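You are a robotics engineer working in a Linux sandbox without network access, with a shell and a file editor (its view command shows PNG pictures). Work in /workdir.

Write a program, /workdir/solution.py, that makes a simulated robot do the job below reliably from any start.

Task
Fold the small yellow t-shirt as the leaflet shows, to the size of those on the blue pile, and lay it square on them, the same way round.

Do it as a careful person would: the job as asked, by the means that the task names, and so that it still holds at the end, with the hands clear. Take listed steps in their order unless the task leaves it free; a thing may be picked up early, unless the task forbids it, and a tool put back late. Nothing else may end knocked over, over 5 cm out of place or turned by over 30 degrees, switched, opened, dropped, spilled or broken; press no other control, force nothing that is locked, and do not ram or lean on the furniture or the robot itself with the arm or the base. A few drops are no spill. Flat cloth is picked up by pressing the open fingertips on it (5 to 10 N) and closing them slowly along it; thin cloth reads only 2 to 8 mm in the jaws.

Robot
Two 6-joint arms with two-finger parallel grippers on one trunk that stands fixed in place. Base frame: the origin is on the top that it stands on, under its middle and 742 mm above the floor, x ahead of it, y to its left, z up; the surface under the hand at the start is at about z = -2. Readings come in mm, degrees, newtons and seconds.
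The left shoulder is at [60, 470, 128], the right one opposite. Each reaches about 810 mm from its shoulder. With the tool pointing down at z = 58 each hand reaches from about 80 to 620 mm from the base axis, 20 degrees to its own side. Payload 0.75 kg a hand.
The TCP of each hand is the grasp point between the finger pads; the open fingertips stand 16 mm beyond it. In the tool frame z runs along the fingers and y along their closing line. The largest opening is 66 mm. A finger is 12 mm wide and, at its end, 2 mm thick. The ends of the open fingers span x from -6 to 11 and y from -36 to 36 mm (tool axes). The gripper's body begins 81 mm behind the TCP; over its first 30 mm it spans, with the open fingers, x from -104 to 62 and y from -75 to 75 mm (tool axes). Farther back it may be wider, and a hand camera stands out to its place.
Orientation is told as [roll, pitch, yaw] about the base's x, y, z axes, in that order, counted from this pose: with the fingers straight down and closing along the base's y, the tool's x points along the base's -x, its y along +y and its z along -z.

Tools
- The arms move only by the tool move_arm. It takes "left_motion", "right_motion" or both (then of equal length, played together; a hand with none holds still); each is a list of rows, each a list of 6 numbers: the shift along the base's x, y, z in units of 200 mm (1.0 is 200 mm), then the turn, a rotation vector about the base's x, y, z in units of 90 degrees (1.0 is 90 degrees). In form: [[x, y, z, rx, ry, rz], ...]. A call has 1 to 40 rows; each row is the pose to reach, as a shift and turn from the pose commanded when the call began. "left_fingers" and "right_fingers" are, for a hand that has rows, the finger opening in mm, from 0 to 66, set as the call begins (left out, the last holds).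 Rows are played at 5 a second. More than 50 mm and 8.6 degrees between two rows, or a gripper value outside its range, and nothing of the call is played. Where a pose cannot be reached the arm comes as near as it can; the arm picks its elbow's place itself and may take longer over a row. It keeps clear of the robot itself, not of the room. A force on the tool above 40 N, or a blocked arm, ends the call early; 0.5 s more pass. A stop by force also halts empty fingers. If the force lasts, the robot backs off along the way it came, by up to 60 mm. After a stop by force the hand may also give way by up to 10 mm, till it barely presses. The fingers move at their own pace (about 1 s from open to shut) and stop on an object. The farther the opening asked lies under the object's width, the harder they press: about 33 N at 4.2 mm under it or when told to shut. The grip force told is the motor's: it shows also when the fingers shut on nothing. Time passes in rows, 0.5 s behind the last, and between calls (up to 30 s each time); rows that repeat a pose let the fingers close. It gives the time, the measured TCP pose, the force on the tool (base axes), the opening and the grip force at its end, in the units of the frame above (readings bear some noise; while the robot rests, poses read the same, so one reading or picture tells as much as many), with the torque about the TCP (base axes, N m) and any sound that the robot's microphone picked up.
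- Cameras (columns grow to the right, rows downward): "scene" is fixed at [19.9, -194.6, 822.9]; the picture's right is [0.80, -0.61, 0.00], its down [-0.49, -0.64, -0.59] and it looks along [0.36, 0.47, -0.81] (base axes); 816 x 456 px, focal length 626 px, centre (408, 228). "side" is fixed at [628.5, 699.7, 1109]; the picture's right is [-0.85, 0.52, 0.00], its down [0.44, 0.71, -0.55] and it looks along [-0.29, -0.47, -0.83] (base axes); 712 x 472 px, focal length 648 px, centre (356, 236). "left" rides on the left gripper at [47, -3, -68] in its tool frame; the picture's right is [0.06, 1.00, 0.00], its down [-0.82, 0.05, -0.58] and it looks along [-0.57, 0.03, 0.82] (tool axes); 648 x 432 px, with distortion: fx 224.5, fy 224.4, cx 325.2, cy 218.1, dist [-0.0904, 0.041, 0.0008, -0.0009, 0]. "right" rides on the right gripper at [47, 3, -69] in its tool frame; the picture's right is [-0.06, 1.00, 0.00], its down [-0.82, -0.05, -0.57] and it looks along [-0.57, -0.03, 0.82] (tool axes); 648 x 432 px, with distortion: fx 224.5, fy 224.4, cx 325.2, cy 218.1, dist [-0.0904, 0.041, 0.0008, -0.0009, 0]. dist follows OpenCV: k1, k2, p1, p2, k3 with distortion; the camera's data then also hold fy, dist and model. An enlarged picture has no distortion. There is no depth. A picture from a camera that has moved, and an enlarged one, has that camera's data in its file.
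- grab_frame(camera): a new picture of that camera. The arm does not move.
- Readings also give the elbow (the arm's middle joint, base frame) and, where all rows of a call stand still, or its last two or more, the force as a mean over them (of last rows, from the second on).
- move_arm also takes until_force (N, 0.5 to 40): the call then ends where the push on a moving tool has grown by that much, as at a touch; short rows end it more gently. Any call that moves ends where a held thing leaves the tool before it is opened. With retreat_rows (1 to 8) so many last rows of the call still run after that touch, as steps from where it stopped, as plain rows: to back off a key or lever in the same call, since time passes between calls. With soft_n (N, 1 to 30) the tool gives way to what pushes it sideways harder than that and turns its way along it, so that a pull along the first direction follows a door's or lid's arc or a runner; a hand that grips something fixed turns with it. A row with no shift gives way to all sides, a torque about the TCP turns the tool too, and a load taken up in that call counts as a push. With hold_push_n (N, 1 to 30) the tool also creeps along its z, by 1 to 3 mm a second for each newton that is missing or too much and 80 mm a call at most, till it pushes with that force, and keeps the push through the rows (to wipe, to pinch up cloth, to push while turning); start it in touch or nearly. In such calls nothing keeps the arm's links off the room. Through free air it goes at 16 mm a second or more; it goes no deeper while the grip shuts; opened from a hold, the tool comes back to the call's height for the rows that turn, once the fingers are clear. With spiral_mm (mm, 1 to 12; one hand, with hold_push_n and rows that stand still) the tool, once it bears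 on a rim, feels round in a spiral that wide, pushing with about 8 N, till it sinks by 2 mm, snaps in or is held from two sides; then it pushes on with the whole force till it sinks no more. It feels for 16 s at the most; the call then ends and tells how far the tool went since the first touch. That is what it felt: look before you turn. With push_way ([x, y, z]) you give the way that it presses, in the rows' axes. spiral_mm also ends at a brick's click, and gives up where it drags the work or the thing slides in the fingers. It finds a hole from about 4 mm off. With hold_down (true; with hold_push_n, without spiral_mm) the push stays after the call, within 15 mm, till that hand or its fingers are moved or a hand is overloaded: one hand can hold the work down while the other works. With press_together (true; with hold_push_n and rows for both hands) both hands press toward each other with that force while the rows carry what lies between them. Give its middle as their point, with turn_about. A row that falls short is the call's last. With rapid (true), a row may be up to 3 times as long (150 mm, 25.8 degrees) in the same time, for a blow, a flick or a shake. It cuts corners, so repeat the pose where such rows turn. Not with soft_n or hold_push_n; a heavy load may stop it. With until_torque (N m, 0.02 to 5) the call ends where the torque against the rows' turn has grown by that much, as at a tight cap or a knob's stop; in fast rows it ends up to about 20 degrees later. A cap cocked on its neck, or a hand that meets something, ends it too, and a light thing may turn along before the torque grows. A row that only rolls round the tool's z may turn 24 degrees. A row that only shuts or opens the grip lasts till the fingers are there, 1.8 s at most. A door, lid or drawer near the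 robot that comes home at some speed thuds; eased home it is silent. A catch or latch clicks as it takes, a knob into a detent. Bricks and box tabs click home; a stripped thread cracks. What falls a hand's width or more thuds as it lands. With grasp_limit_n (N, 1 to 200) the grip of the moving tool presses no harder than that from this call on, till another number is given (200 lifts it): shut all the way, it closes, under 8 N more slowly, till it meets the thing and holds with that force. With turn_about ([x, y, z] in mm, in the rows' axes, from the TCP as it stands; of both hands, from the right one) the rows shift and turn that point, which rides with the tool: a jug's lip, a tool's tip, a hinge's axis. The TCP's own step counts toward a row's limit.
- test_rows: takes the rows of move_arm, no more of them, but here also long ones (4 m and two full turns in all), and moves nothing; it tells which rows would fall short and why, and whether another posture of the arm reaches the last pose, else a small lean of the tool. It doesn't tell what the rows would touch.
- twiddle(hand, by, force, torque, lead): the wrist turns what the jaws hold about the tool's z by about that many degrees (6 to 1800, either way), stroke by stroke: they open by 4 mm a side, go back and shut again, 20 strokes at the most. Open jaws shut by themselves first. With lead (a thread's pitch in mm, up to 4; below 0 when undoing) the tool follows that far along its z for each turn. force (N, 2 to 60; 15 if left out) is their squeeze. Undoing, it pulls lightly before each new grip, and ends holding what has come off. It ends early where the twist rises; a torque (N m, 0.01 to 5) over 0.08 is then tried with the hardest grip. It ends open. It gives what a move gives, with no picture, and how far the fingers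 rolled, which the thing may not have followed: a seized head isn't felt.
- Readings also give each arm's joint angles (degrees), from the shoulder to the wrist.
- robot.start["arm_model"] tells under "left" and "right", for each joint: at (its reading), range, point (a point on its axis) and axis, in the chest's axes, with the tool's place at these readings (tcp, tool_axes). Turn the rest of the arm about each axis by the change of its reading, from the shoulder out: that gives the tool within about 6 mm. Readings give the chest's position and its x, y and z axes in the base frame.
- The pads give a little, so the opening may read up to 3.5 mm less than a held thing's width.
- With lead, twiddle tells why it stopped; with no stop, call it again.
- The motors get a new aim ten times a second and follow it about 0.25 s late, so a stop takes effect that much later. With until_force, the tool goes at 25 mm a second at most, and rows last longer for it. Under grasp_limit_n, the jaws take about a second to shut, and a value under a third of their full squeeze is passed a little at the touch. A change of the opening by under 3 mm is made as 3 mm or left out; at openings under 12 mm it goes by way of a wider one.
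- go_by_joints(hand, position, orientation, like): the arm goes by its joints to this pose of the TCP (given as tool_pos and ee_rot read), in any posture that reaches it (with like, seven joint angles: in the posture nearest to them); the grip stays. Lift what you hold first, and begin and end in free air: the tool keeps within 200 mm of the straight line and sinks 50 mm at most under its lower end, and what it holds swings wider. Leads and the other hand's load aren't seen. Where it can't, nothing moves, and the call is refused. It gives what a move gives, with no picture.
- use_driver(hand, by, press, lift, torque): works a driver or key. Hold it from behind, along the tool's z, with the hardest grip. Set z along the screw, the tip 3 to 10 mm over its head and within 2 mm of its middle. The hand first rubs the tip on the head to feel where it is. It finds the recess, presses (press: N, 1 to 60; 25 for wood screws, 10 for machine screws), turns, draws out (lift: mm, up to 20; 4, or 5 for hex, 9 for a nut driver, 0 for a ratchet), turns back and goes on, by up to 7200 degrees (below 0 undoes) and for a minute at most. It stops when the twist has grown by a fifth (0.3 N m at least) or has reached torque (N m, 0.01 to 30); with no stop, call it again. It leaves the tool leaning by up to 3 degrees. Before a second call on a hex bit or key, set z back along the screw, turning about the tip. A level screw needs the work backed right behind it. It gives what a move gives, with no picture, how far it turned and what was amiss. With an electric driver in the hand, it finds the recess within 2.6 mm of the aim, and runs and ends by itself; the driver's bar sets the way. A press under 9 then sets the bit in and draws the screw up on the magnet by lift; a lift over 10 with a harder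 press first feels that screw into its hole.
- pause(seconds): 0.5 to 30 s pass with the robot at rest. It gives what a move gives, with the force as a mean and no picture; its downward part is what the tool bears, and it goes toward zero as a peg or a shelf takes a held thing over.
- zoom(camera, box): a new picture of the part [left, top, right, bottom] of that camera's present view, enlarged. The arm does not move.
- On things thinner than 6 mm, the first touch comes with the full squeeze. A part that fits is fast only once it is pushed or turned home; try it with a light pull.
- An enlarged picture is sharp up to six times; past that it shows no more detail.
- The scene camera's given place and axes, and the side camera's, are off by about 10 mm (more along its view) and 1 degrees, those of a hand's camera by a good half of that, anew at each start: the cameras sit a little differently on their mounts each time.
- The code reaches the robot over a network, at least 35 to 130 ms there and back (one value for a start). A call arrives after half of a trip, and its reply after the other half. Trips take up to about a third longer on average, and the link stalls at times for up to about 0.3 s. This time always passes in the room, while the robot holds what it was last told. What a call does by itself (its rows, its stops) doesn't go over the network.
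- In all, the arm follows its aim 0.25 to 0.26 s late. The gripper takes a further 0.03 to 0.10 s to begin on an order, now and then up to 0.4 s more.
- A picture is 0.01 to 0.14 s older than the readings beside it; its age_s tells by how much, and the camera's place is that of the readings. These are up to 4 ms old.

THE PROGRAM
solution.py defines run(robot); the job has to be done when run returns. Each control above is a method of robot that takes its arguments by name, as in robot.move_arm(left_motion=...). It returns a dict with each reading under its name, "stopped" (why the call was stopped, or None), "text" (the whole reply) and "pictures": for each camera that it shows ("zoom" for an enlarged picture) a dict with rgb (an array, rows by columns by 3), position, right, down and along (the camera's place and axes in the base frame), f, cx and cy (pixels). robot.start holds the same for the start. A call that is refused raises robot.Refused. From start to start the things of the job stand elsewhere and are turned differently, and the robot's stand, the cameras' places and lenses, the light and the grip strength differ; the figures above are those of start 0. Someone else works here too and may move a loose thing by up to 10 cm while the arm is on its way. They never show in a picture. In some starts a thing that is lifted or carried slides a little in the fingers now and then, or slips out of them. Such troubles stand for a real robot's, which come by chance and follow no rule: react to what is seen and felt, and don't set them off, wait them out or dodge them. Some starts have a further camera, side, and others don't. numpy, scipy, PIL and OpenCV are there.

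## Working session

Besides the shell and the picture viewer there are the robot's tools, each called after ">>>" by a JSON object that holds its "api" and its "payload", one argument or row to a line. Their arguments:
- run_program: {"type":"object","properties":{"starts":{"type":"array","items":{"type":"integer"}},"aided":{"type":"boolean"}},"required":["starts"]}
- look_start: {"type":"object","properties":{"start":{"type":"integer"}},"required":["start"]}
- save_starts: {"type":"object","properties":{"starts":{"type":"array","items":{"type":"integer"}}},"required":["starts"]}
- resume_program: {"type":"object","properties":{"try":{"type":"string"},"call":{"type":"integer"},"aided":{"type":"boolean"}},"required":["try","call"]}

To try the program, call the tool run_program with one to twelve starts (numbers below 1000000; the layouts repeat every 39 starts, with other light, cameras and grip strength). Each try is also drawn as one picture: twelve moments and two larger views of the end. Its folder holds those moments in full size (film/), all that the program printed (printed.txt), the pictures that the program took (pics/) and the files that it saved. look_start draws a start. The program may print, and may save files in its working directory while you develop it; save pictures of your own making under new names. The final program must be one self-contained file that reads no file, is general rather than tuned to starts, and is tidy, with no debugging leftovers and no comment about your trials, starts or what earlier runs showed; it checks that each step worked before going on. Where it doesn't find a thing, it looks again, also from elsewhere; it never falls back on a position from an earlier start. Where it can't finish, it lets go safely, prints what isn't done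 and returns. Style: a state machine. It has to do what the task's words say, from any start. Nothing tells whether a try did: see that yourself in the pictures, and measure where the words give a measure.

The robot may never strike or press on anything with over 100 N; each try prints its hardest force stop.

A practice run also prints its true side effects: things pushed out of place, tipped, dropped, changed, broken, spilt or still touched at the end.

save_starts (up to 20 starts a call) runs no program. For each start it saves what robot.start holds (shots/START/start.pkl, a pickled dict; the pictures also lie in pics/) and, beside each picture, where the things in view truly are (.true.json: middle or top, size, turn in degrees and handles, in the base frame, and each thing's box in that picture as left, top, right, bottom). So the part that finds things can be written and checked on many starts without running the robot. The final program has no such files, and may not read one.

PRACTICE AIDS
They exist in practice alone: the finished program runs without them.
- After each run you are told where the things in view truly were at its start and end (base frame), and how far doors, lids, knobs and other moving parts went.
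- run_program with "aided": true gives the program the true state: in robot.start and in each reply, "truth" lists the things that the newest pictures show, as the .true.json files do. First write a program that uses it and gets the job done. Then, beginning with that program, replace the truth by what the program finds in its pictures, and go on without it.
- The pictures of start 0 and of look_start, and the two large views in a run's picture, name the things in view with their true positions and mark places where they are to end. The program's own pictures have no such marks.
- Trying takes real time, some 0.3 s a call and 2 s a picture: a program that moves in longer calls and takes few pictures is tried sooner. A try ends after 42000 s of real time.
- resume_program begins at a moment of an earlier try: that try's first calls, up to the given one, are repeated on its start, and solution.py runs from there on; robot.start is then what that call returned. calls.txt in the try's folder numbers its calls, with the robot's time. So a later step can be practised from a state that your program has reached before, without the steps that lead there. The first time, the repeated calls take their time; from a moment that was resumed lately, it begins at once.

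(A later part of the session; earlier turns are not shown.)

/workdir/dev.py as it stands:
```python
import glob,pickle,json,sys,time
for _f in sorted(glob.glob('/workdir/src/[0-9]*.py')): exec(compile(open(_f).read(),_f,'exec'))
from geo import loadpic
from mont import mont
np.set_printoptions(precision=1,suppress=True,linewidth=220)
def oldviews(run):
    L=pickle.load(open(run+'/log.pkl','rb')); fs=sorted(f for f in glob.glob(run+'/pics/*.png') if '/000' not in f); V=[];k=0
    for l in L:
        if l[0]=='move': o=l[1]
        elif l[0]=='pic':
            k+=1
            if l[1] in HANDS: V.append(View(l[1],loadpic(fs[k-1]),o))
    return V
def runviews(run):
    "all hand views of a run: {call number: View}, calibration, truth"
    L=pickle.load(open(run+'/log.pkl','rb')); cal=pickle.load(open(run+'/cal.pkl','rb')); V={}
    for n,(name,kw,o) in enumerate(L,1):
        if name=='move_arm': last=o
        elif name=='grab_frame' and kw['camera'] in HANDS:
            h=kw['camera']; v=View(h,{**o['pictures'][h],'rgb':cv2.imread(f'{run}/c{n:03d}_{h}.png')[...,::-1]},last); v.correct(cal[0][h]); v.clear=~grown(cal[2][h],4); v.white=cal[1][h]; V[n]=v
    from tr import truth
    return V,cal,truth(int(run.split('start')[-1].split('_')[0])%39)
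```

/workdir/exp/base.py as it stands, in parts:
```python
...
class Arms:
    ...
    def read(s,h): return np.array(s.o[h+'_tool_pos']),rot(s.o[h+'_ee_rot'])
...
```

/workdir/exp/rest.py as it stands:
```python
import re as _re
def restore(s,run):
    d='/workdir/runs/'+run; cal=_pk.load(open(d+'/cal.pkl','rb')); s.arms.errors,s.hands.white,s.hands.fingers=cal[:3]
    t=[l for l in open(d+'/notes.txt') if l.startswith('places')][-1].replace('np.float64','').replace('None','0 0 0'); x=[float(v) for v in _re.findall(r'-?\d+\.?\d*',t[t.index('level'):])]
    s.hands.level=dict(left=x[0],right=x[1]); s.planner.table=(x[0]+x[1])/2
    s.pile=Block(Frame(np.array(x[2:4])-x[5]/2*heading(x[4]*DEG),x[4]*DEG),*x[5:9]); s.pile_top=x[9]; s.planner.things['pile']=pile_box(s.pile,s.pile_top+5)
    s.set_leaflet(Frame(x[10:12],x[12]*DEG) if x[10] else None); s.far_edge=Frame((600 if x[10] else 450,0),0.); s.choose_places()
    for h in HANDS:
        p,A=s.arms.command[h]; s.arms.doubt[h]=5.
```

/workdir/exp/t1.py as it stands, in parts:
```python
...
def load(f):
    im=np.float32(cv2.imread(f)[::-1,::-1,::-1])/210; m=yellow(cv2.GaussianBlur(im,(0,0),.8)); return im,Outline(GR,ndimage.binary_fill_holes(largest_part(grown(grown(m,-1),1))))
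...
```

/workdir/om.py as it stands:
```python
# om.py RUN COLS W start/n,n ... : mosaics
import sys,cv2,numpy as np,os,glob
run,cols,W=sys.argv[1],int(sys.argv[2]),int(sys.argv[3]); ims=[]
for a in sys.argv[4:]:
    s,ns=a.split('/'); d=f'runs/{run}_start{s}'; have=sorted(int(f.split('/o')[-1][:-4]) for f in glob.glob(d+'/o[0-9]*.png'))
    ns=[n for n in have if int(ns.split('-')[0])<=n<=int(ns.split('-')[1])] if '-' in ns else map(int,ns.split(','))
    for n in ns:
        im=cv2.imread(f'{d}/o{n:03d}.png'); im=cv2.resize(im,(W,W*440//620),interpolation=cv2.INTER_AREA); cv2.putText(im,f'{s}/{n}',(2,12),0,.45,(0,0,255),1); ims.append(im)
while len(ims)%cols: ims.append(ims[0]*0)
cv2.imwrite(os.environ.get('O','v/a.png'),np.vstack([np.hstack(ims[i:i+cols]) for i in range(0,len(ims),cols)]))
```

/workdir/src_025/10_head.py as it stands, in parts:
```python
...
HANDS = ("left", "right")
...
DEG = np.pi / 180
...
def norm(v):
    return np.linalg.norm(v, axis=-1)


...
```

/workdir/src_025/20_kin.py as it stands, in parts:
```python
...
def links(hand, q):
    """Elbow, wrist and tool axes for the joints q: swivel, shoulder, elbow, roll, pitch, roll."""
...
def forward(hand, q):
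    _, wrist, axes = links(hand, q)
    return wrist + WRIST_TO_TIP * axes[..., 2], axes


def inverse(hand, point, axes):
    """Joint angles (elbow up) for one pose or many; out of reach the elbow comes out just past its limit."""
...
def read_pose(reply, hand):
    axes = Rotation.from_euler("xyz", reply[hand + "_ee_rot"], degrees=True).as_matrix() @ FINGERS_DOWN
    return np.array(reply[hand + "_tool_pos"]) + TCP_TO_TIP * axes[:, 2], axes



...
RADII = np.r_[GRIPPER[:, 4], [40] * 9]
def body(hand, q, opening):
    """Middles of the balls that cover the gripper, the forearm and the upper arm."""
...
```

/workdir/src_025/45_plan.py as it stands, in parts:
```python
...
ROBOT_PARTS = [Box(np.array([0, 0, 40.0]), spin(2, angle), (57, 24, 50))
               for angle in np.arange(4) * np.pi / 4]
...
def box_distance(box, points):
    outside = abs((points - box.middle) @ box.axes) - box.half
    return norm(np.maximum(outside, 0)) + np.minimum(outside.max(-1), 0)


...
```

```bash
cd /workdir && for d in runs/0[12][0-9]_*; do grep -B1 -h "would meet" $d/notes.txt 2>/dev/null | head -4 | cut -c1-260 | sed "s|^|${d:5} |"; done | head -80
```

```text
010_start1031 #88 117.6s/896 rows 27 l:[52 29 39] F[-0.7  3.2  0.3] w1.6/24 r:[  40 -203   46] F[ 0.6 -2.7 -0.6] w3.4/19 
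010_start1031    !! left hand out of reach, approached as far as the arm can: row 9 (row 9: the arm would meet the robot's body; short by 2.0 mm and 3.0 degrees)
010_start1031 --
010_start1031     raise Trouble(fault)
010_start1037 #151 233.8s/1805 rows 3 l:[217 -41  51] F[ 0.6  0.9 -2.7] w22.0/0 r:[418  31  48] F[-0.4 -1.  -2.9] w22.5/0 
010_start1037    !! left hand out of reach, approached as far as the arm can: row 3 (row 3: the arm would meet the other arm; short by 15.0 mm and 0.0 degrees)
010_start1037 --
010_start1037     raise Trouble(fault)
016_start1210 #132 195.6s/1962 rows 11 l:[ 47 -13  51] F[2.1 5.4 6.9] w35.9/1 r:[ 427 -115   32] F[ 0.6  0.5 -0.1] w35.9/0 
016_start1210    !! left hand out of reach, approached as far as the arm can: row 11 (row 11: the arm would meet the robot's body; short by 33.0 mm and 0.0 degrees)
016_start1210 #133 196.6s/1966 rows 5 l:[ 47 -13  51] F[1.8 5.6 5.4] w35.9/1 r:[ 428 -114   19] F[-2.3 -1.7  0.3] w35.9/0 
016_start1210    !! left hand out of reach, approached as far as the arm can: row 1 (row 1: the arm would meet the robot's body; short by 29.0 mm and 3.0 degrees)
016_start1224 #59 69.3s/401 rows 11 l:[ 75 366  90] F[0.7 0.1 1.8] w2.6/25 r:[198 -97  53] F[0.7 4.4 0.2] w2.6/25 
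016_start1224    !! left hand out of reach, approached as far as the arm can: row 9 (row 9: the arm would meet the robot's body; short by 43.0 mm and 7.0 degrees)
016_start1224 --
016_start1224 #94 118.4s/754 rows 11 l:[ 75 365  90] F[ 0.9 -1.   1.2] w3.0/25 r:[201 -96  48] F[ 2.4  3.6 -0.7] w3.3/25 
020_start1287 #157 202.1s/1661 rows 1 l:[231 436   5] F[ 0.3 -0.1  1.8] w36.0/0 
020_start1287    !! left hand out of reach, approached as far as the arm can: row 1 (row 1: the arm would meet the robot's body; short by 3.0 mm and 0.0 degrees)
020_start1295 #69 95.4s/661 rows 4 l:[242 481   3] F[-1.2  0.1  2.5] w36.0/0 r:[421  88 -18] F[-0.6 -2.   9.3] w36.0/0 
020_start1295    !! left hand out of reach, approached as far as the arm can: row 4 (row 4: the arm would meet the robot's body; short by 4.0 mm and 0.0 degrees)
020_start1299 #194 243.8s/1861 rows 4 l:[129 370  55] F[-0.2 -0.1  1.8] w35.5/0 r:[ 93 -39  31] F[-0.7  1.3  1.6] w36.0/0 
020_start1299    !! left hand out of reach, approached as far as the arm can: row 1 (row 1: the arm would meet the robot's body; short by 11.0 mm and 0.0 degrees)
020_start1299 --
020_start1299 #207 256.1s/1893 rows 4 l:[122 366  56] F[-0.2 -0.5  1.6] w35.5/0 r:[ 96 -41  23] F[-0.1 -0.1  0.3] w36.0/0 
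020_start1303 #55 65.9s/355 rows 8 l:[282  13  34] F[ 0.9 -1.   1.5] w36.0/0 r:[ 211 -448   57] F[0.3 0.3 2.1] w35.8/0 
020_start1303    !! right hand out of reach, approached as far as the arm can: row 8 (row 8: the arm would meet the robot's body; short by 21.0 mm and 0.0 degrees)
020_start1303 --
020_start1303 #64 75.7s/367 rows 8 l:[277  24  33] F[ 1.  -1.5  0.7] w36.0/0 r:[ 212 -446   50] F[ 0.9 -0.1  2.2] w35.8/0 
020_start1306 #103 132.4s/878 rows 7 l:[178 394  90] F[3.  0.1 0.4] w36.0/0 r:[ 95 -32  38] F[ 0.2 -0.2  0. ] w35.8/0 
020_start1306    !! left hand out of reach, approached as far as the arm can: row 7 (row 7: the arm would meet the robot's body; short by 45.0 mm and 0.0 degrees)
021_start1342 #155 222.7s/1944 rows 13 l:[105 344  46] F[ 2.4 -1.7  4.9] w43.8/0 r:[ 36 212  45] F[ 0.3 -5.2  0.5] w44.3/0 
021_start1342    !! right hand out of reach, approached as far as the arm can: row 3 (row 3: the arm would meet the robot's body; short by 12.0 mm and 0.0 degrees)
023_start1406 #228 308.1s/2211 rows 36 l:[ 18 353  70] F[ 0.2 -1.1  0.6] w3.5/34 
023_start1406    !! left hand out of reach, approached as far as the arm can: row 36 (row 36: the arm would meet the robot's body; short by 31.0 mm and 8.0 degrees)
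023_start1406 --
023_start1406 #232 319.6s/2392 rows 33 l:[ 22 357  60] F[ 0.3 -2.6  1.8] w3.4/34 
023_start1412 #57 71.9s/301 rows 4 l:[468 340  18] F[-4.   1.5  0.3] w35.9/0 r:[ 71 125  21] F[1.  2.1 0.2] w35.9/0 
023_start1412    !! right hand out of reach, approached as far as the arm can: row 1 (row 1: the arm would meet the robot's body; short by 8.0 mm and 0.0 degrees)
023_start1412 --
023_start1412 #67 83.8s/324 rows 4 l:[472 338  11] F[1.1 0.4 2.1] w35.9/0 r:[ 69 130   7] F[ 0.9 -6.3  0.4] w35.9/0 
023_start1413 #158 202.0s/1468 rows 7 l:[81 19 47] F[-0.3 -2.   1.1] w36.0/0 r:[ 356 -265   35] F[ 0.7 -0.1  0.5] w36.0/0 
023_start1413    !! left hand out of reach, approached as far as the arm can: row 7 (row 7: the arm would meet the robot's body; short by 15.0 mm and 0.0 degrees)
023_start1413 #159 202.7s/1471 rows 4 l:[76 16 29] F[ 0.6 -1.8  0.8] w36.0/0 r:[ 362 -264    8] F[ 0.6 -0.1  1.2] w36.0/0 
023_start1413    !! left hand out of reach, approached as far as the arm can: row 1 (row 1: the arm would meet the robot's body; short by 20.0 mm and 0.0 degrees)
023_start1420 #180 256.9s/1666 rows 12 l:[83 57 32] F[-0.8 -0.1  1.1] w32.0/0 r:[ 51 -62  39] F[-0.5  0.7  1.4] w32.0/0 
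023_start1420    !! right hand out of reach, approached as far as the arm can: row 12 (row 12: the arm would meet the robot's body; short by 4.0 mm and 0.0 degrees)
023_start1420 #181 257.8s/1668 rows 4 l:[82 46  2] F[-0.2 -0.6  1. ] w32.0/0 r:[ 49 -59  17] F[-0.7  0.7  1.4] w32.0/0 
023_start1420    !! right hand out of reach, approached as far as the arm can: row 1 (row 1: the arm would meet the robot's body; short by 7.0 mm and 0.0 degrees)
023_start1435 #231 328.4s/2388 rows 10 l:[223 502  51] F[-0.3  0.3  2.3] w36.0/0 r:[222 121  46] F[0.3 0.2 1.9] w36.0/0 
023_start1435    !! left hand out of reach, approached as far as the arm can: row 10 (row 10: the arm would meet the robot's body; short by 13.0 mm and 0.0 degrees)
024_start1451 #153 216.4s/1412 rows 4 l:[416 271   5] F[0.7 0.  2.4] w32.1/0 r:[ 99 247   3] F[ 0.  -4.8  1.1] w31.6/0 
024_start1451    !! right hand out of reach, approached as far as the arm can: row 3 (row 3: the arm would meet the robot's body; short by 7.0 mm and 0.0 degrees)
024_start1451 #154 217.3s/1421 rows 1 l:[417 271   1] F[1.1 0.1 1.5] w32.1/0 r:[ 99 247   3] F[ 0.1 -4.8  0.9] w31.6/0 
024_start1451    !! right hand out of reach, approached as far as the arm can: row 1 (row 1: the arm would meet the robot's body; short by 5.0 mm and 0.0 degrees)
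024_start1459 #192 264.1s/2080 rows 3 l:[105 324  53] F[ 1.  -1.2 12.8] w65.2/0 r:[ 44 211  51] F[-1.3 -3.3  9.9] w65.0/0 
024_start1459    !! right hand out of reach, approached as far as the arm can: row 3 (row 3: the arm would meet the robot's body; short by 4.0 mm and 0.0 degrees)
024_start1459 --
024_start1459 #336 511.1s/4750 rows 3 l:[114 316  51] F[ 2.3 -0.9 12.9] w65.8/0 r:[ 42 209  51] F[-1.9 -8.  12.1] w65.5/0 
025_start1489 #167 220.8s/2164 rows 4 l:[365 308  -2] F[ 0.7 -0.7  2. ] w31.9/0 r:[ 86 251   6] F[-0.2 -5.8  3.1] w31.6/0 
025_start1489    !! right hand out of reach, approached as far as the arm can: row 4 (row 4: the arm would meet the robot's body; short by 14.0 mm and 0.0 degrees)
025_start1489 #168 221.6s/2180 rows 1 l:[365 308  -5] F[-0.3  0.2  2.9] w31.9/0 r:[ 86 251   6] F[ 0.7 -6.2  3.3] w31.6/0 
025_start1489    !! right hand out of reach, approached as far as the arm can: row 1 (row 1: the arm would meet the robot's body; short by 5.0 mm and 0.0 degrees)
```

```bash
cd /workdir && cat exp/off.py | head -30; cat > /tmp/q3.py <<'E'
exec(open('/workdir/exp/off.py').read())
import glob,re
np.set_printoptions(precision=0,suppress=True,linewidth=200)
for d in sorted(glob.glob('runs/02[0-5]_*')+glob.glob('runs/016_*')):
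    try: L=pickle.load(open(d+'/log.pkl','rb'))
    except Exception: continue
    last=None
    for n,(nm,kw,o) in enumerate(L):
        if nm!='move_arm': continue
        for l in o['text'].split('\n'):
            if "meet the robot's body" in l:
                h=l.split()[0]
                if h not in HANDS: continue
                q=inverse(h,*read_pose(o,h)); B=body(h,q,o[h+'_gripper_width'])
                if last is not None and norm(q-last)<0.05: continue
                last=q
                D=np.array([box_distance(b,B[:-4])-RADII[:-4] for b in ROBOT_PARTS])
                i,j=np.unravel_index(D.argmin(),D.shape)
                e,w,A=links(h,q)
                print(d[5:],n+1,h,'tip',forward(h,q)[0],'elbow',e,'wrist',w,'box',i,'ball',j,'gap',round(D.min()),'mast',round(D[4].min()),D[4].argmin(),B[D[4].argmin()],'foot',round(D[:4].min()),re.findall('short by ([0-9.]+)',l)[-1])
E
python3 /tmp/q3.py
```

```text
exec(open('/workdir/dev.py').read())
import pickle as _pk,glob,os
note=print
exec(open('/workdir/exp/par.py').read()); exec(open('/workdir/exp/rest.py').read())
class RB:
    start=_pk.load(open('/workdir/shots/0/start.pkl','rb')); Refused=KeyError
def job(run,s):
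    j=Par(RB); restore(j,f'{run}_start{s}'); j.dir=f'/workdir/runs/{run}_start{s}'; return j
_V={}
class _J: leaflet=None
def see(j,n):
    t,im=_pk.load(open(f'{j.dir}/o{n:03d}.pkl','rb')); im=np.float32(im)
    if j.dir not in _V: _V[j.dir]=runviews(j.dir)[0]
    V=_V[j.dir]; vs=[V[k] for k in (n-1,n) if k in V]+[V[k] for k in (n-4,n-3) if n-4 in V and n-3 in V]
    m=Job.shirt_in(_J,vs,3)[0]; j.sight=Sight(Outline(MAP,m),im,[]); j.truth=t; return j.sight.cloth
def verbose(j):
    P=j.planner; op=P.plan; og=P.gaps; G=[]
    P.gaps=lambda *a:(G.append(og(*a)),G[-1])[1]
    def plan(ways,*a):
        G.clear()
        try: r=op(ways,*a); print('  ok',round(r[1],2),G and G[0].round()); return r
        except NoWay as e: print('  NOWAY',e,G and G[0].round(),{h:w[0].point.round() for h,w in ways.items()}); j.ways=ways; raise
    P.plan=plan
class Done(Exception): pass
def stop(*a,**k): raise Done()
016_start1210 132 left tip [ 47. -13.  51.] elbow [118. 241. 323.] wrist [187. -30. 215.] box 0 ball 0 gap -10 mast 23 1 [ 49. -34.  60.] foot -10 33.0
016_start1224 59 left tip [ 75. 366.  90.] elbow [ 56. 486. 433.] wrist [116. 246. 265.] box 7 ball 0 gap 11 mast 184 10 [113. 231. 143.] foot 169 43.0
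016_start1224 94 left tip [ 75. 365.  90.] elbow [ 51. 490. 433.] wrist [152. 263. 264.] box 7 ball 0 gap 11 mast 219 10 [154. 249. 142.] foot 205 44.0
016_start1224 125 left tip [ 74. 361.  87.] elbow [ 56. 483. 434.] wrist [128. 247. 263.] box 7 ball 0 gap 16 mast 192 10 [128. 232. 141.] foot 177 41.0
016_start1224 135 left tip [113. 336. 164.] elbow [-33. 581. 397.] wrist [159. 352. 374.] box 7 ball 0 gap 6 mast 266 7 [124. 294. 278.] foot 265 29.0
020_start1287 157 left tip [231. 436.   5.] elbow [ 36. 468. 433.] wrist [242. 483. 216.] box 7 ball 7 gap 21 mast 366 10 [209. 388. 145.] foot 350 3.0
020_start1295 69 left tip [242. 481.   3.] elbow [ 23. 469. 432.] wrist [235. 476. 219.] box 7 ball 6 gap 23 mast 403 14 [ 23. 469. 432.] foot 411 4.0
020_start1299 194 left tip [129. 370.  55.] elbow [ 70. 453. 433.] wrist [179. 258. 233.] box 7 ball 8 gap 3 mast 213 10 [168. 237. 112.] foot 199 11.0
020_start1299 207 left tip [122. 366.  56.] elbow [ 76. 444. 432.] wrist [189. 255. 228.] box 7 ball 0 gap 6 mast 218 10 [179. 237. 107.] foot 205 14.0
020_start1299 220 left tip [128. 369.  58.] elbow [ 73. 446. 433.] wrist [176. 250. 231.] box 7 ball 8 gap 7 mast 205 10 [162. 233. 110.] foot 191 16.0
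020_start1303 55 right tip [ 211. -448.   57.] elbow [ -17. -494.  423.] wrist [ 230. -418.  270.] box 8 ball 6 gap 15 mast 371 6 [ 179. -401.  165.] foot 355 21.0
020_start1303 64 right tip [ 212. -446.   50.] elbow [  -7. -492.  426.] wrist [ 232. -412.  263.] box 8 ball 6 gap 16 mast 367 6 [ 181. -397.  157.] foot 351 19.0
020_start1303 286 right tip [ 44. 209.  42.] elbow [  38. -206.  280.] wrist [ 13.  87. 218.] box 4 ball 18 gap -10 mast -10 18 [ 18.  28. 230.] foot 40 17.0
020_start1306 103 left tip [178. 394.  90.] elbow [ 40. 469. 433.] wrist [283. 482. 257.] box 7 ball 1 gap 26 mast 377 0 [198. 383.  96.] foot 361 45.0
021_start1342 155 right tip [ 36. 212.  45.] elbow [  40. -213.  293.] wrist [ 18.  75. 211.] box 4 ball 18 gap -7 mast -7 18 [ 22.  17. 228.] foot 44 12.0
023_start1406 228 left tip [ 18. 353.  70.] elbow [ 52. 442. 433.] wrist [ -8. 221. 239.] box 7 ball 1 gap 25 mast 143 13 [ -8. 221. 239.] foot 125 31.0
023_start1406 232 left tip [ 22. 357.  60.] elbow [ 60. 455. 434.] wrist [ 58. 232. 233.] box 7 ball 10 gap 19 mast 166 13 [ 58. 232. 233.] foot 186 23.0
023_start1412 57 right tip [ 71. 125.  21.] elbow [  37. -197.  264.] wrist [ 13. 100. 227.] box 4 ball 18 gap -9 mast -9 18 [ 18.  41. 235.] foot -3 8.0
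023_start1412 67 right tip [ 69. 130.   7.] elbow [  37. -191.  251.] wrist [ 13. 106. 214.] box 4 ball 18 gap -11 mast -11 18 [ 18.  47. 221.] foot 0 9.0
023_start1412 255 right tip [114. 165.  62.] elbow [  36. -201.  271.] wrist [ 10.  96. 239.] box 4 ball 18 gap -9 mast -9 18 [ 15.  37. 245.] foot 34 34.0
023_start1412 265 right tip [110. 169.  44.] elbow [  39. -202.  274.] wrist [ 16.  93. 223.] box 4 ball 18 gap -7 mast -7 18 [ 20.  34. 233.] foot 30 4.0
023_start1412 266 right tip [117. 174.   6.] elbow [  42. -192.  255.] wrist [ 23.  99. 186.] box 4 ball 18 gap -10 mast -10 18 [ 27.  40. 200.] foot 38 4.0
023_start1413 158 left tip [81. 19. 47.] elbow [102. 234. 318.] wrist [154. -51. 238.] box 0 ball 1 gap 2 mast 31 3 [ 77. -12.  85.] foot 2 15.0
023_start1413 171 left tip [82. 23. 49.] elbow [104. 206. 277.] wrist [152. -85. 223.] box 0 ball 1 gap 1 mast 29 3 [ 74. -11.  84.] foot 1 18.0
023_start1413 218 left tip [71. 25. 48.] elbow [106. 219. 296.] wrist [159. -67. 223.] box 0 ball 1 gap -8 mast 23 3 [69. -9. 83.] foot -8 17.0
023_start1420 180 right tip [ 51. -62.  39.] elbow [  51. -377.  419.] wrist [  27. -138.  240.] box 3 ball 2 gap -2 mast 10 9 [ 45. -29. 185.] foot -2 4.0
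023_start1420 181 right tip [ 49. -59.  17.] elbow [  49. -360.  413.] wrist [  27. -133.  219.] box 3 ball 2 gap -6 mast 3 9 [ 44. -25. 163.] foot -6 7.0
023_start1435 231 left tip [223. 502.  51.] elbow [-27. 446. 420.] wrist [222. 515. 267.] box 7 ball 6 gap 8 mast 372 14 [-27. 446. 420.] foot 427 13.0
024_start1451 153 right tip [ 99. 247.   3.] elbow [  46. -182.  231.] wrist [ 32. 107. 153.] box 4 ball 18 gap -8 mast -8 18 [ 35.  49. 169.] foot 39 7.0
024_start1459 192 right tip [ 44. 211.  51.] elbow [  43. -225.  310.] wrist [ 24.  52. 196.] box 4 ball 13 gap -11 mast -11 13 [ 24.  52. 196.] foot 34 4.0
024_start1459 336 right tip [ 42. 209.  51.] elbow [  39. -219.  302.] wrist [ 16.  65. 210.] box 4 ball 18 gap -8 mast -8 18 [ 21.   8. 228.] foot 38 5.0
025_start1489 167 right tip [ 86. 251.   6.] elbow [  47. -184.  235.] wrist [ 33. 106. 157.] box 4 ball 18 gap -7 mast -7 18 [ 36.  48. 173.] foot 41 14.0
025_start1489 267 right tip [ 81. 249.   6.] elbow [  49. -188.  247.] wrist [ 38.  96. 153.] box 4 ball 18 gap -5 mast -5 18 [ 40.  39. 172.] foot 34 4.0
```

```bash
cd /workdir && cat exp/rest.py; cat exp/f3.py; cat > /tmp/q4.py <<'E'
exec(open('/workdir/exp/off.py').read())
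np.set_printoptions(precision=1,suppress=True,linewidth=200)
for r,s in (('025',1489),('024',1451),('024',1459),('023',1412),('021',1342)):
    c=pickle.load(open(f'runs/{r}_start{s}/cal.pkl','rb')); print(s,c[0]['right'][:6]/DEG)
E
python3 /tmp/q4.py; python3 om.py 025 3 600 1489/152,165
```

```text
import re as _re
def restore(s,run):
    d='/workdir/runs/'+run; cal=_pk.load(open(d+'/cal.pkl','rb')); s.arms.errors,s.hands.white,s.hands.fingers=cal[:3]
    t=[l for l in open(d+'/notes.txt') if l.startswith('places')][-1].replace('np.float64','').replace('None','0 0 0'); x=[float(v) for v in _re.findall(r'-?\d+\.?\d*',t[t.index('level'):])]
    s.hands.level=dict(left=x[0],right=x[1]); s.planner.table=(x[0]+x[1])/2
    s.pile=Block(Frame(np.array(x[2:4])-x[5]/2*heading(x[4]*DEG),x[4]*DEG),*x[5:9]); s.pile_top=x[9]; s.planner.things['pile']=pile_box(s.pile,s.pile_top+5)
    s.set_leaflet(Frame(x[10:12],x[12]*DEG) if x[10] else None); s.far_edge=Frame((600 if x[10] else 450,0),0.); s.choose_places()
    for h in HANDS:
        p,A=s.arms.command[h]; s.arms.doubt[h]=5.
import pickle,numpy as np,sys
D=pickle.load(open('/tmp/folds_old.pkl','rb'))+pickle.load(open('/tmp/folds.pkl','rb'))
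for done in (1,2):
  for mir in (False,True):
    print('== side',done,'mir',mir)
    for d in D:
        if d['done']==done and d['mir']==mir:
            a,b=d['H']
            print(d['run'],d['s'],'cor %3d %3d>%3d z%2d w%.1f j%3d'%(*a['g'],a['l'][1],a['z'],a['w'],a['j']),'| cuff %3d %3d>%3d %3d j%3d z%2d w%.1f re%3d ln%5.2f'%(*b['g'],*b['l'],b['j'],b['z'],b['w'],b['reach'],b['lean']),np.int_(d['slid']),np.int_(d['r']))
1489 [-0.9  0.   0.3  1.   1.5 -1.2]
1451 [-2.9 -1.2  0.5 10.1 -2.1 -1.8]
1459 [-1.  -0.2  0.   1.5  0.8  1.6]
1412 [-2.7 -1.2  0.5 10.1 -2.2 -1.8]
1342 [-1.2 -0.3  0.3  1.5  0.6  1.4]
```

View /workdir/v/a.png

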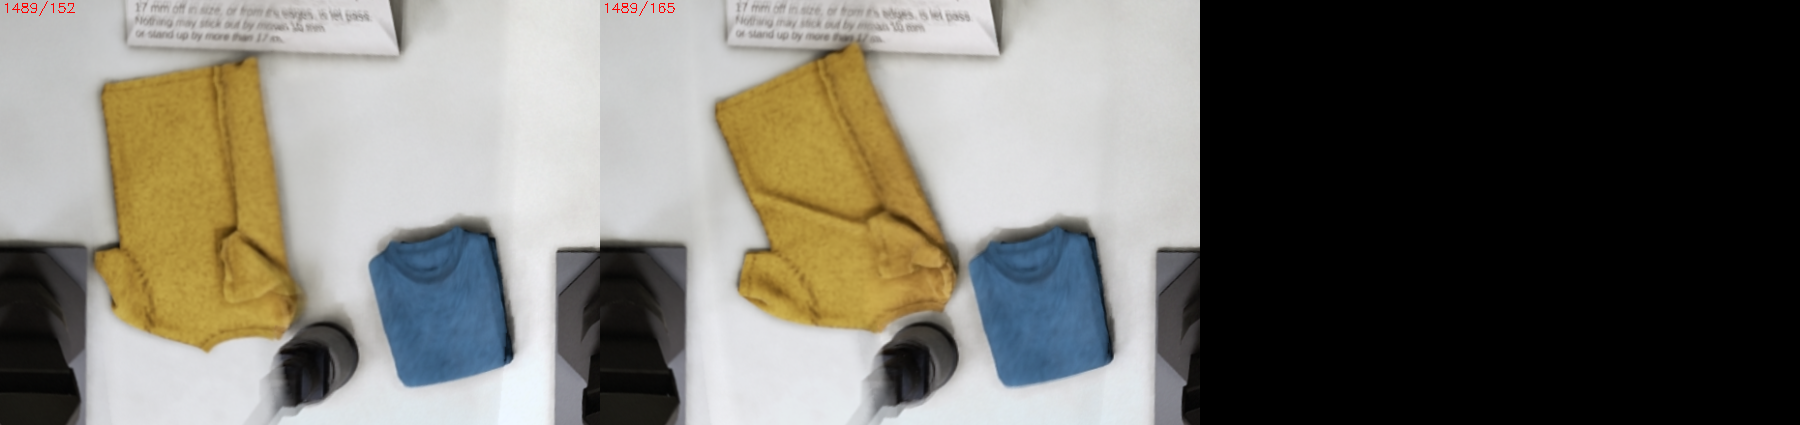

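```bash
cd /workdir && for s in 1484 1485 1489 1492 1493 1499 1504 1512 1520; do awk -v s=$s '/^#[0-9]+ pic/{n=substr($1,2)} /^ROUND/{if(f){printf "%s/%s,%s ",s,p,n; f=0} if($NF=="turn_over"){f=1;p=n}}' runs/025_start$s/notes.txt; done > /tmp/to.txt; cat /tmp/to.txt; python3 om.py 025 6 330 $(cat /tmp/to.txt)
```

```text
1484/295,307 1485/302,314 1485/348,360 1489/371,383 1492/320,332 1493/272,284 1499/264,276 1504/240,252 1512/230,242 1512/376,388 1520/241,253 
```

View /workdir/v/a.png

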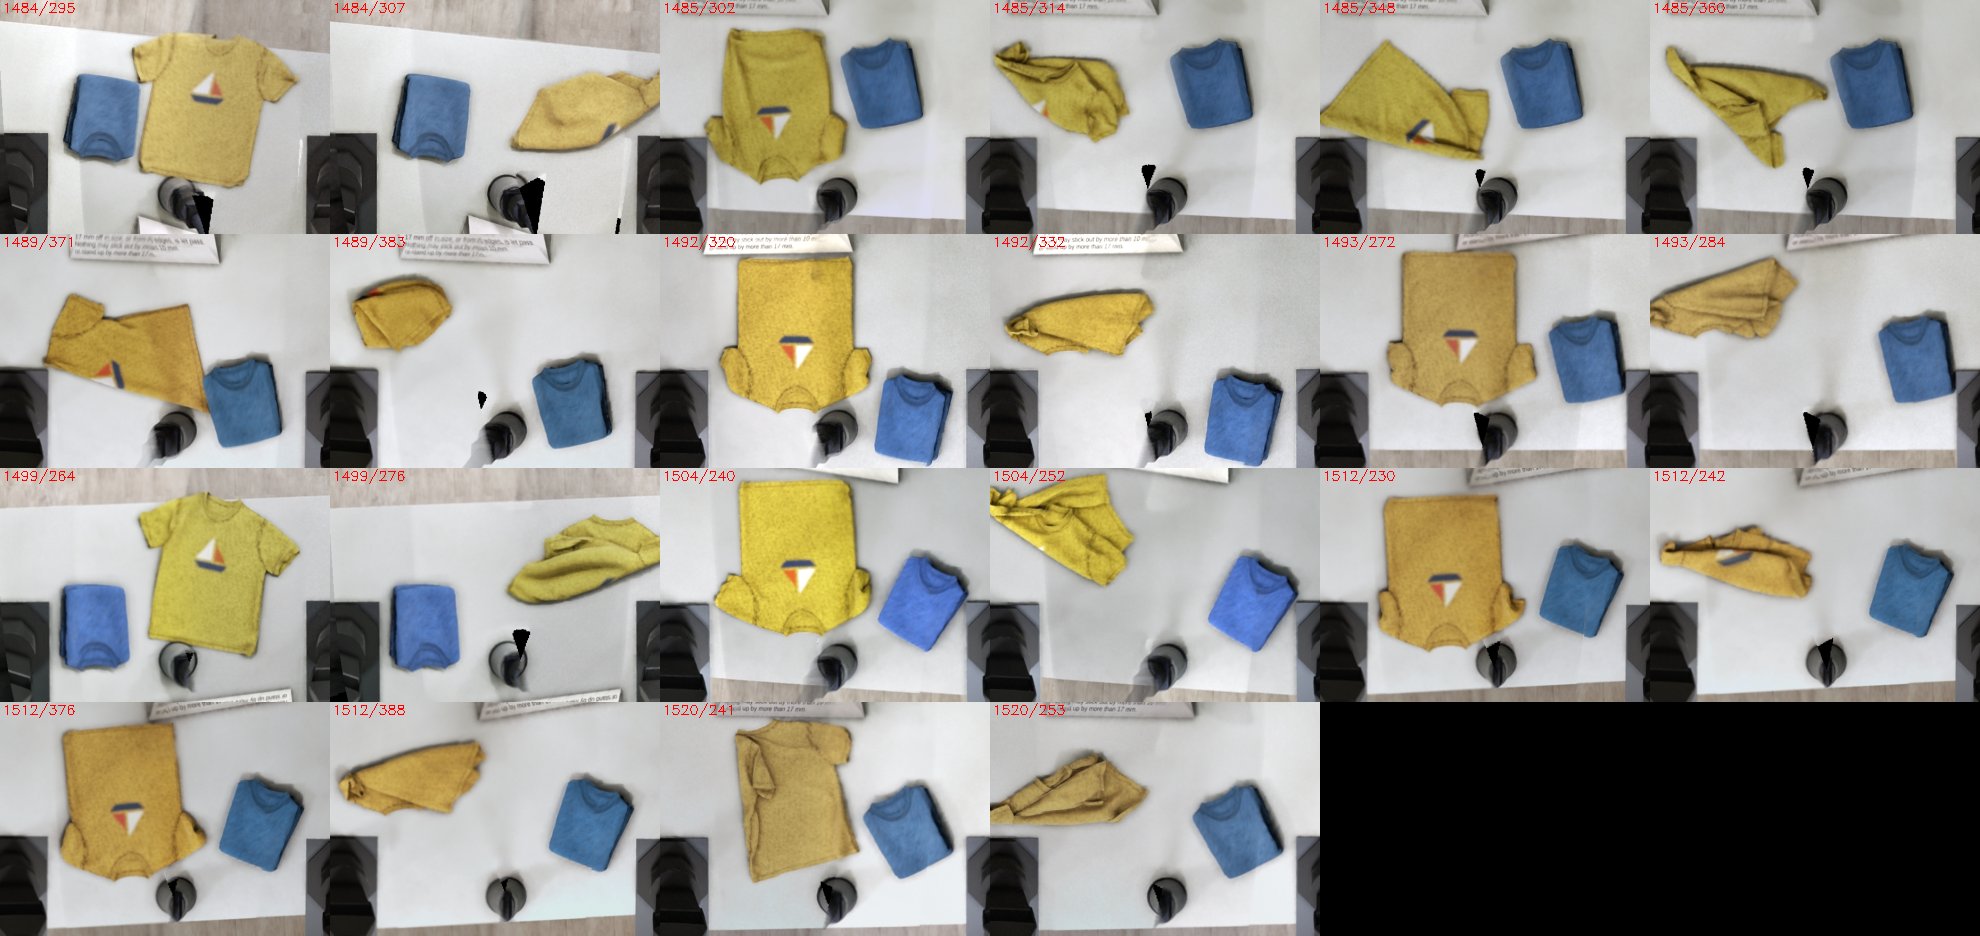

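```bash
cd /workdir && grep -n "last_lay" src/*.py exp/*.py *.py | grep -v solution.py | cut -c1-150; cat ed.py; cat dev.py | head -20; cat fk.sh; cat chain.py
```

```text
src/80_job.py:62:        self.last_held, self.last_lay, self.tail, self.folded = [], None, None, []
src/80_job.py:347:        pairs, least = [], 375 if self.last_lay else 410
src/80_job.py:365:        self.last_held, self.last_lay, self.tail = [], None, top[:2]
src/80_job.py:425:        self.last_lay, self.tail = lay, place.frame.place((lay.trail + 100, 0))
def sub(f,a,b):
    import glob
    f=glob.glob('/workdir/src/'+f+'*')[0] if f[0].isdigit() else f
    s=open(f).read(); assert s.count(a)==1,(f,a,s.count(a)); open(f,'w').write(s.replace(a,b))

def cut(f,a,b,new):
    import glob
    f=glob.glob('/workdir/src/'+f+'*')[0] if f[0].isdigit() else f
    s=open(f).read(); assert s.count(a)==1,(f,a,s.count(a)); i=s.index(a); j=s.index(b,i); open(f,'w').write(s[:i]+new+s[j:])
import glob,pickle,json,sys,time
for _f in sorted(glob.glob('/workdir/src/[0-9]*.py')): exec(compile(open(_f).read(),_f,'exec'))
from geo import loadpic
from mont import mont
np.set_printoptions(precision=1,suppress=True,linewidth=220)
def oldviews(run):
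    L=pickle.load(open(run+'/log.pkl','rb')); fs=sorted(f for f in glob.glob(run+'/pics/*.png') if '/000' not in f); V=[];k=0
    for l in L:
        if l[0]=='move': o=l[1]
        elif l[0]=='pic':
            k+=1
            if l[1] in HANDS: V.append(View(l[1],loadpic(fs[k-1]),o))
    return V
def runviews(run):
    "all hand views of a run: {call number: View}, calibration, truth"
    L=pickle.load(open(run+'/log.pkl','rb')); cal=pickle.load(open(run+'/cal.pkl','rb')); V={}
    for n,(name,kw,o) in enumerate(L,1):
        if name=='move_arm': last=o
        elif name=='grab_frame' and kw['camera'] in HANDS:
            h=kw['camera']; v=View(h,{**o['pictures'][h],'rgb':cv2.imread(f'{run}/c{n:03d}_{h}.png')[...,::-1]},last); v.correct(cal[0][h]); v.clear=~grown(cal[2][h],4); v.white=cal[1][h]; V[n]=v
#!/bin/bash
# dry runs, two at a time
printf '%s\n' "$@" | xargs -P2 -I{} sh -c 'OMP_NUM_THREADS=1 timeout 100 python3 fake.py {} 2>&1 | uniq | cut -c1-200 | tail -n 4 | sed "s/^/{}: /"'
# plans the chain spread..carry in each layout with drawn outlines, no pictures
import sys; _a=sys.argv[1:]; __name__='y'; exec(open('exp/lay.py').read()); import traceback as tb
def note(*a): pass
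exec(open('exp/par.py').read()); Rot=Rotation
st=pickle.load(open('shots/0/start.pkl','rb')); sym=lambda T:np.r_[np.array(T),np.array(T)[::-1]*[1,-1]]
HF=np.array([(0,155),(245,155),(243,205),(318,252),(375,155),(425,50)]); H2=HALF_STRIP
class R:
    class Refused(Exception): pass
    start=st
    def __init__(s): s.o=dict(st,pictures={}); s.lim=0
    def move_arm(s,**kw):
        o=s.o=dict(s.o); o['stopped']=None
        for h in HANDS:
            if h+'_motion' in kw:
                p0=np.array(o[h+'_tool_pos']); r0=Rot.from_euler('xyz',o[h+'_ee_rot'],degrees=True)
                for r in np.array(kw[h+'_motion'])[-1:]:
                    o[h+'_tool_pos']=list(p0+200*r[:3]); o[h+'_ee_rot']=list((Rot.from_rotvec(r[3:]*np.pi/2)*r0).as_euler('xyz',degrees=True))
                P=read_pose(o,h)[0]; o[h+'_ft_force']=[0,0,12*(P[2]<s.job.ground(h,P))]
                if h+'_fingers' in kw: o[h+'_gripper_width']=max(3,kw[h+'_fingers'])
        return o
Arms.pressed=lambda *a:None
class C(Par):
    def look(s,*a): s.sight=Sight(Outline(MAP,MAP.fill(s.f.place(s.shape))),None,None); return s.sight.cloth
    def snap(s): s.tools.append([s.arms.pose(h)[1] for h in HANDS])
    def pinch(s,p,o):
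        r=Job.pinch(s,p,o); s.out+=' '+','.join('%s%d'%(h[0],wrap(2*(s.hands.ridge(h)-s.f.angle))/2/DEG) for h in p); return r
    def look_at_pile(s): pass
    def make_way(s,*a):
        r=Job.make_way(s,*a)
        if r: s.f=Frame(s.hem.origin+rng.normal(0,5,2),s.hem.angle+rng.normal(0,.03)); s.out+=' >(%d %d %d)'%(*s.f.origin,s.f.angle/DEG)
        return r
    def fold_over(s,p,c,f):
        Job.fold_over(s,p,c,f)
        if f is HEM_FOLD: s.shape=sym([(195,87),(408,87),(425,50)])
        else: s.half[-np.sign(c@s.f.across)]=H2; s.shape=np.r_[s.half[1],s.half[-1][::-1]*[1,-1]]
def make(n):
    pile,leaf,l2,P,room=setup(n,500); r=R(); j=r.job=C(r); j.planner.things=P.things; j.pile,j.pile_top,j.leaflet=pile,35,l2; j.hands.level=dict.fromkeys(HANDS,0.); j.out=''; j.tools=[]
    j.far_edge=Frame((600 if leaf else 455,0),0); j.choose_places(); old=j.hands.plan_anew
    j.arms.play({h:[parked(h)] for h in HANDS}); return j
def one(n):
    global rng; rng=np.random.default_rng(n)
    if scene(n%39)[0] is None: return
    j=make(n%39); g=j.places['flat'][0].frame; j.hem=j.f=Frame(g.origin+rng.normal(0,6,2),g.angle+rng.normal(0,.03)); j.out='%.1f'%j.places['flat'][0].cost; t=time.time()
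    try:
        j.shape=sym(HF); j.half={1:HF,-1:HF}; j.look(); j.hem=j.f; s=j.fold_side
        while s!=j.check_pile: s=s()
        pass
    except Trouble as e: j.out+=' !! %s %s'%(e,[f.name for f in tb.extract_tb(e.__traceback__)][1:])
    print(n,'%.0fs'%(time.time()-t),j.out,flush=True)
if _a:
    import multiprocessing as mp
    ns=list(range(39)) if _a==['all'] else list(map(int,_a)); k=int(__import__('os').fork()>0)
    for n in ns[k::2]: one(n)
    if k: __import__('os').wait()
```

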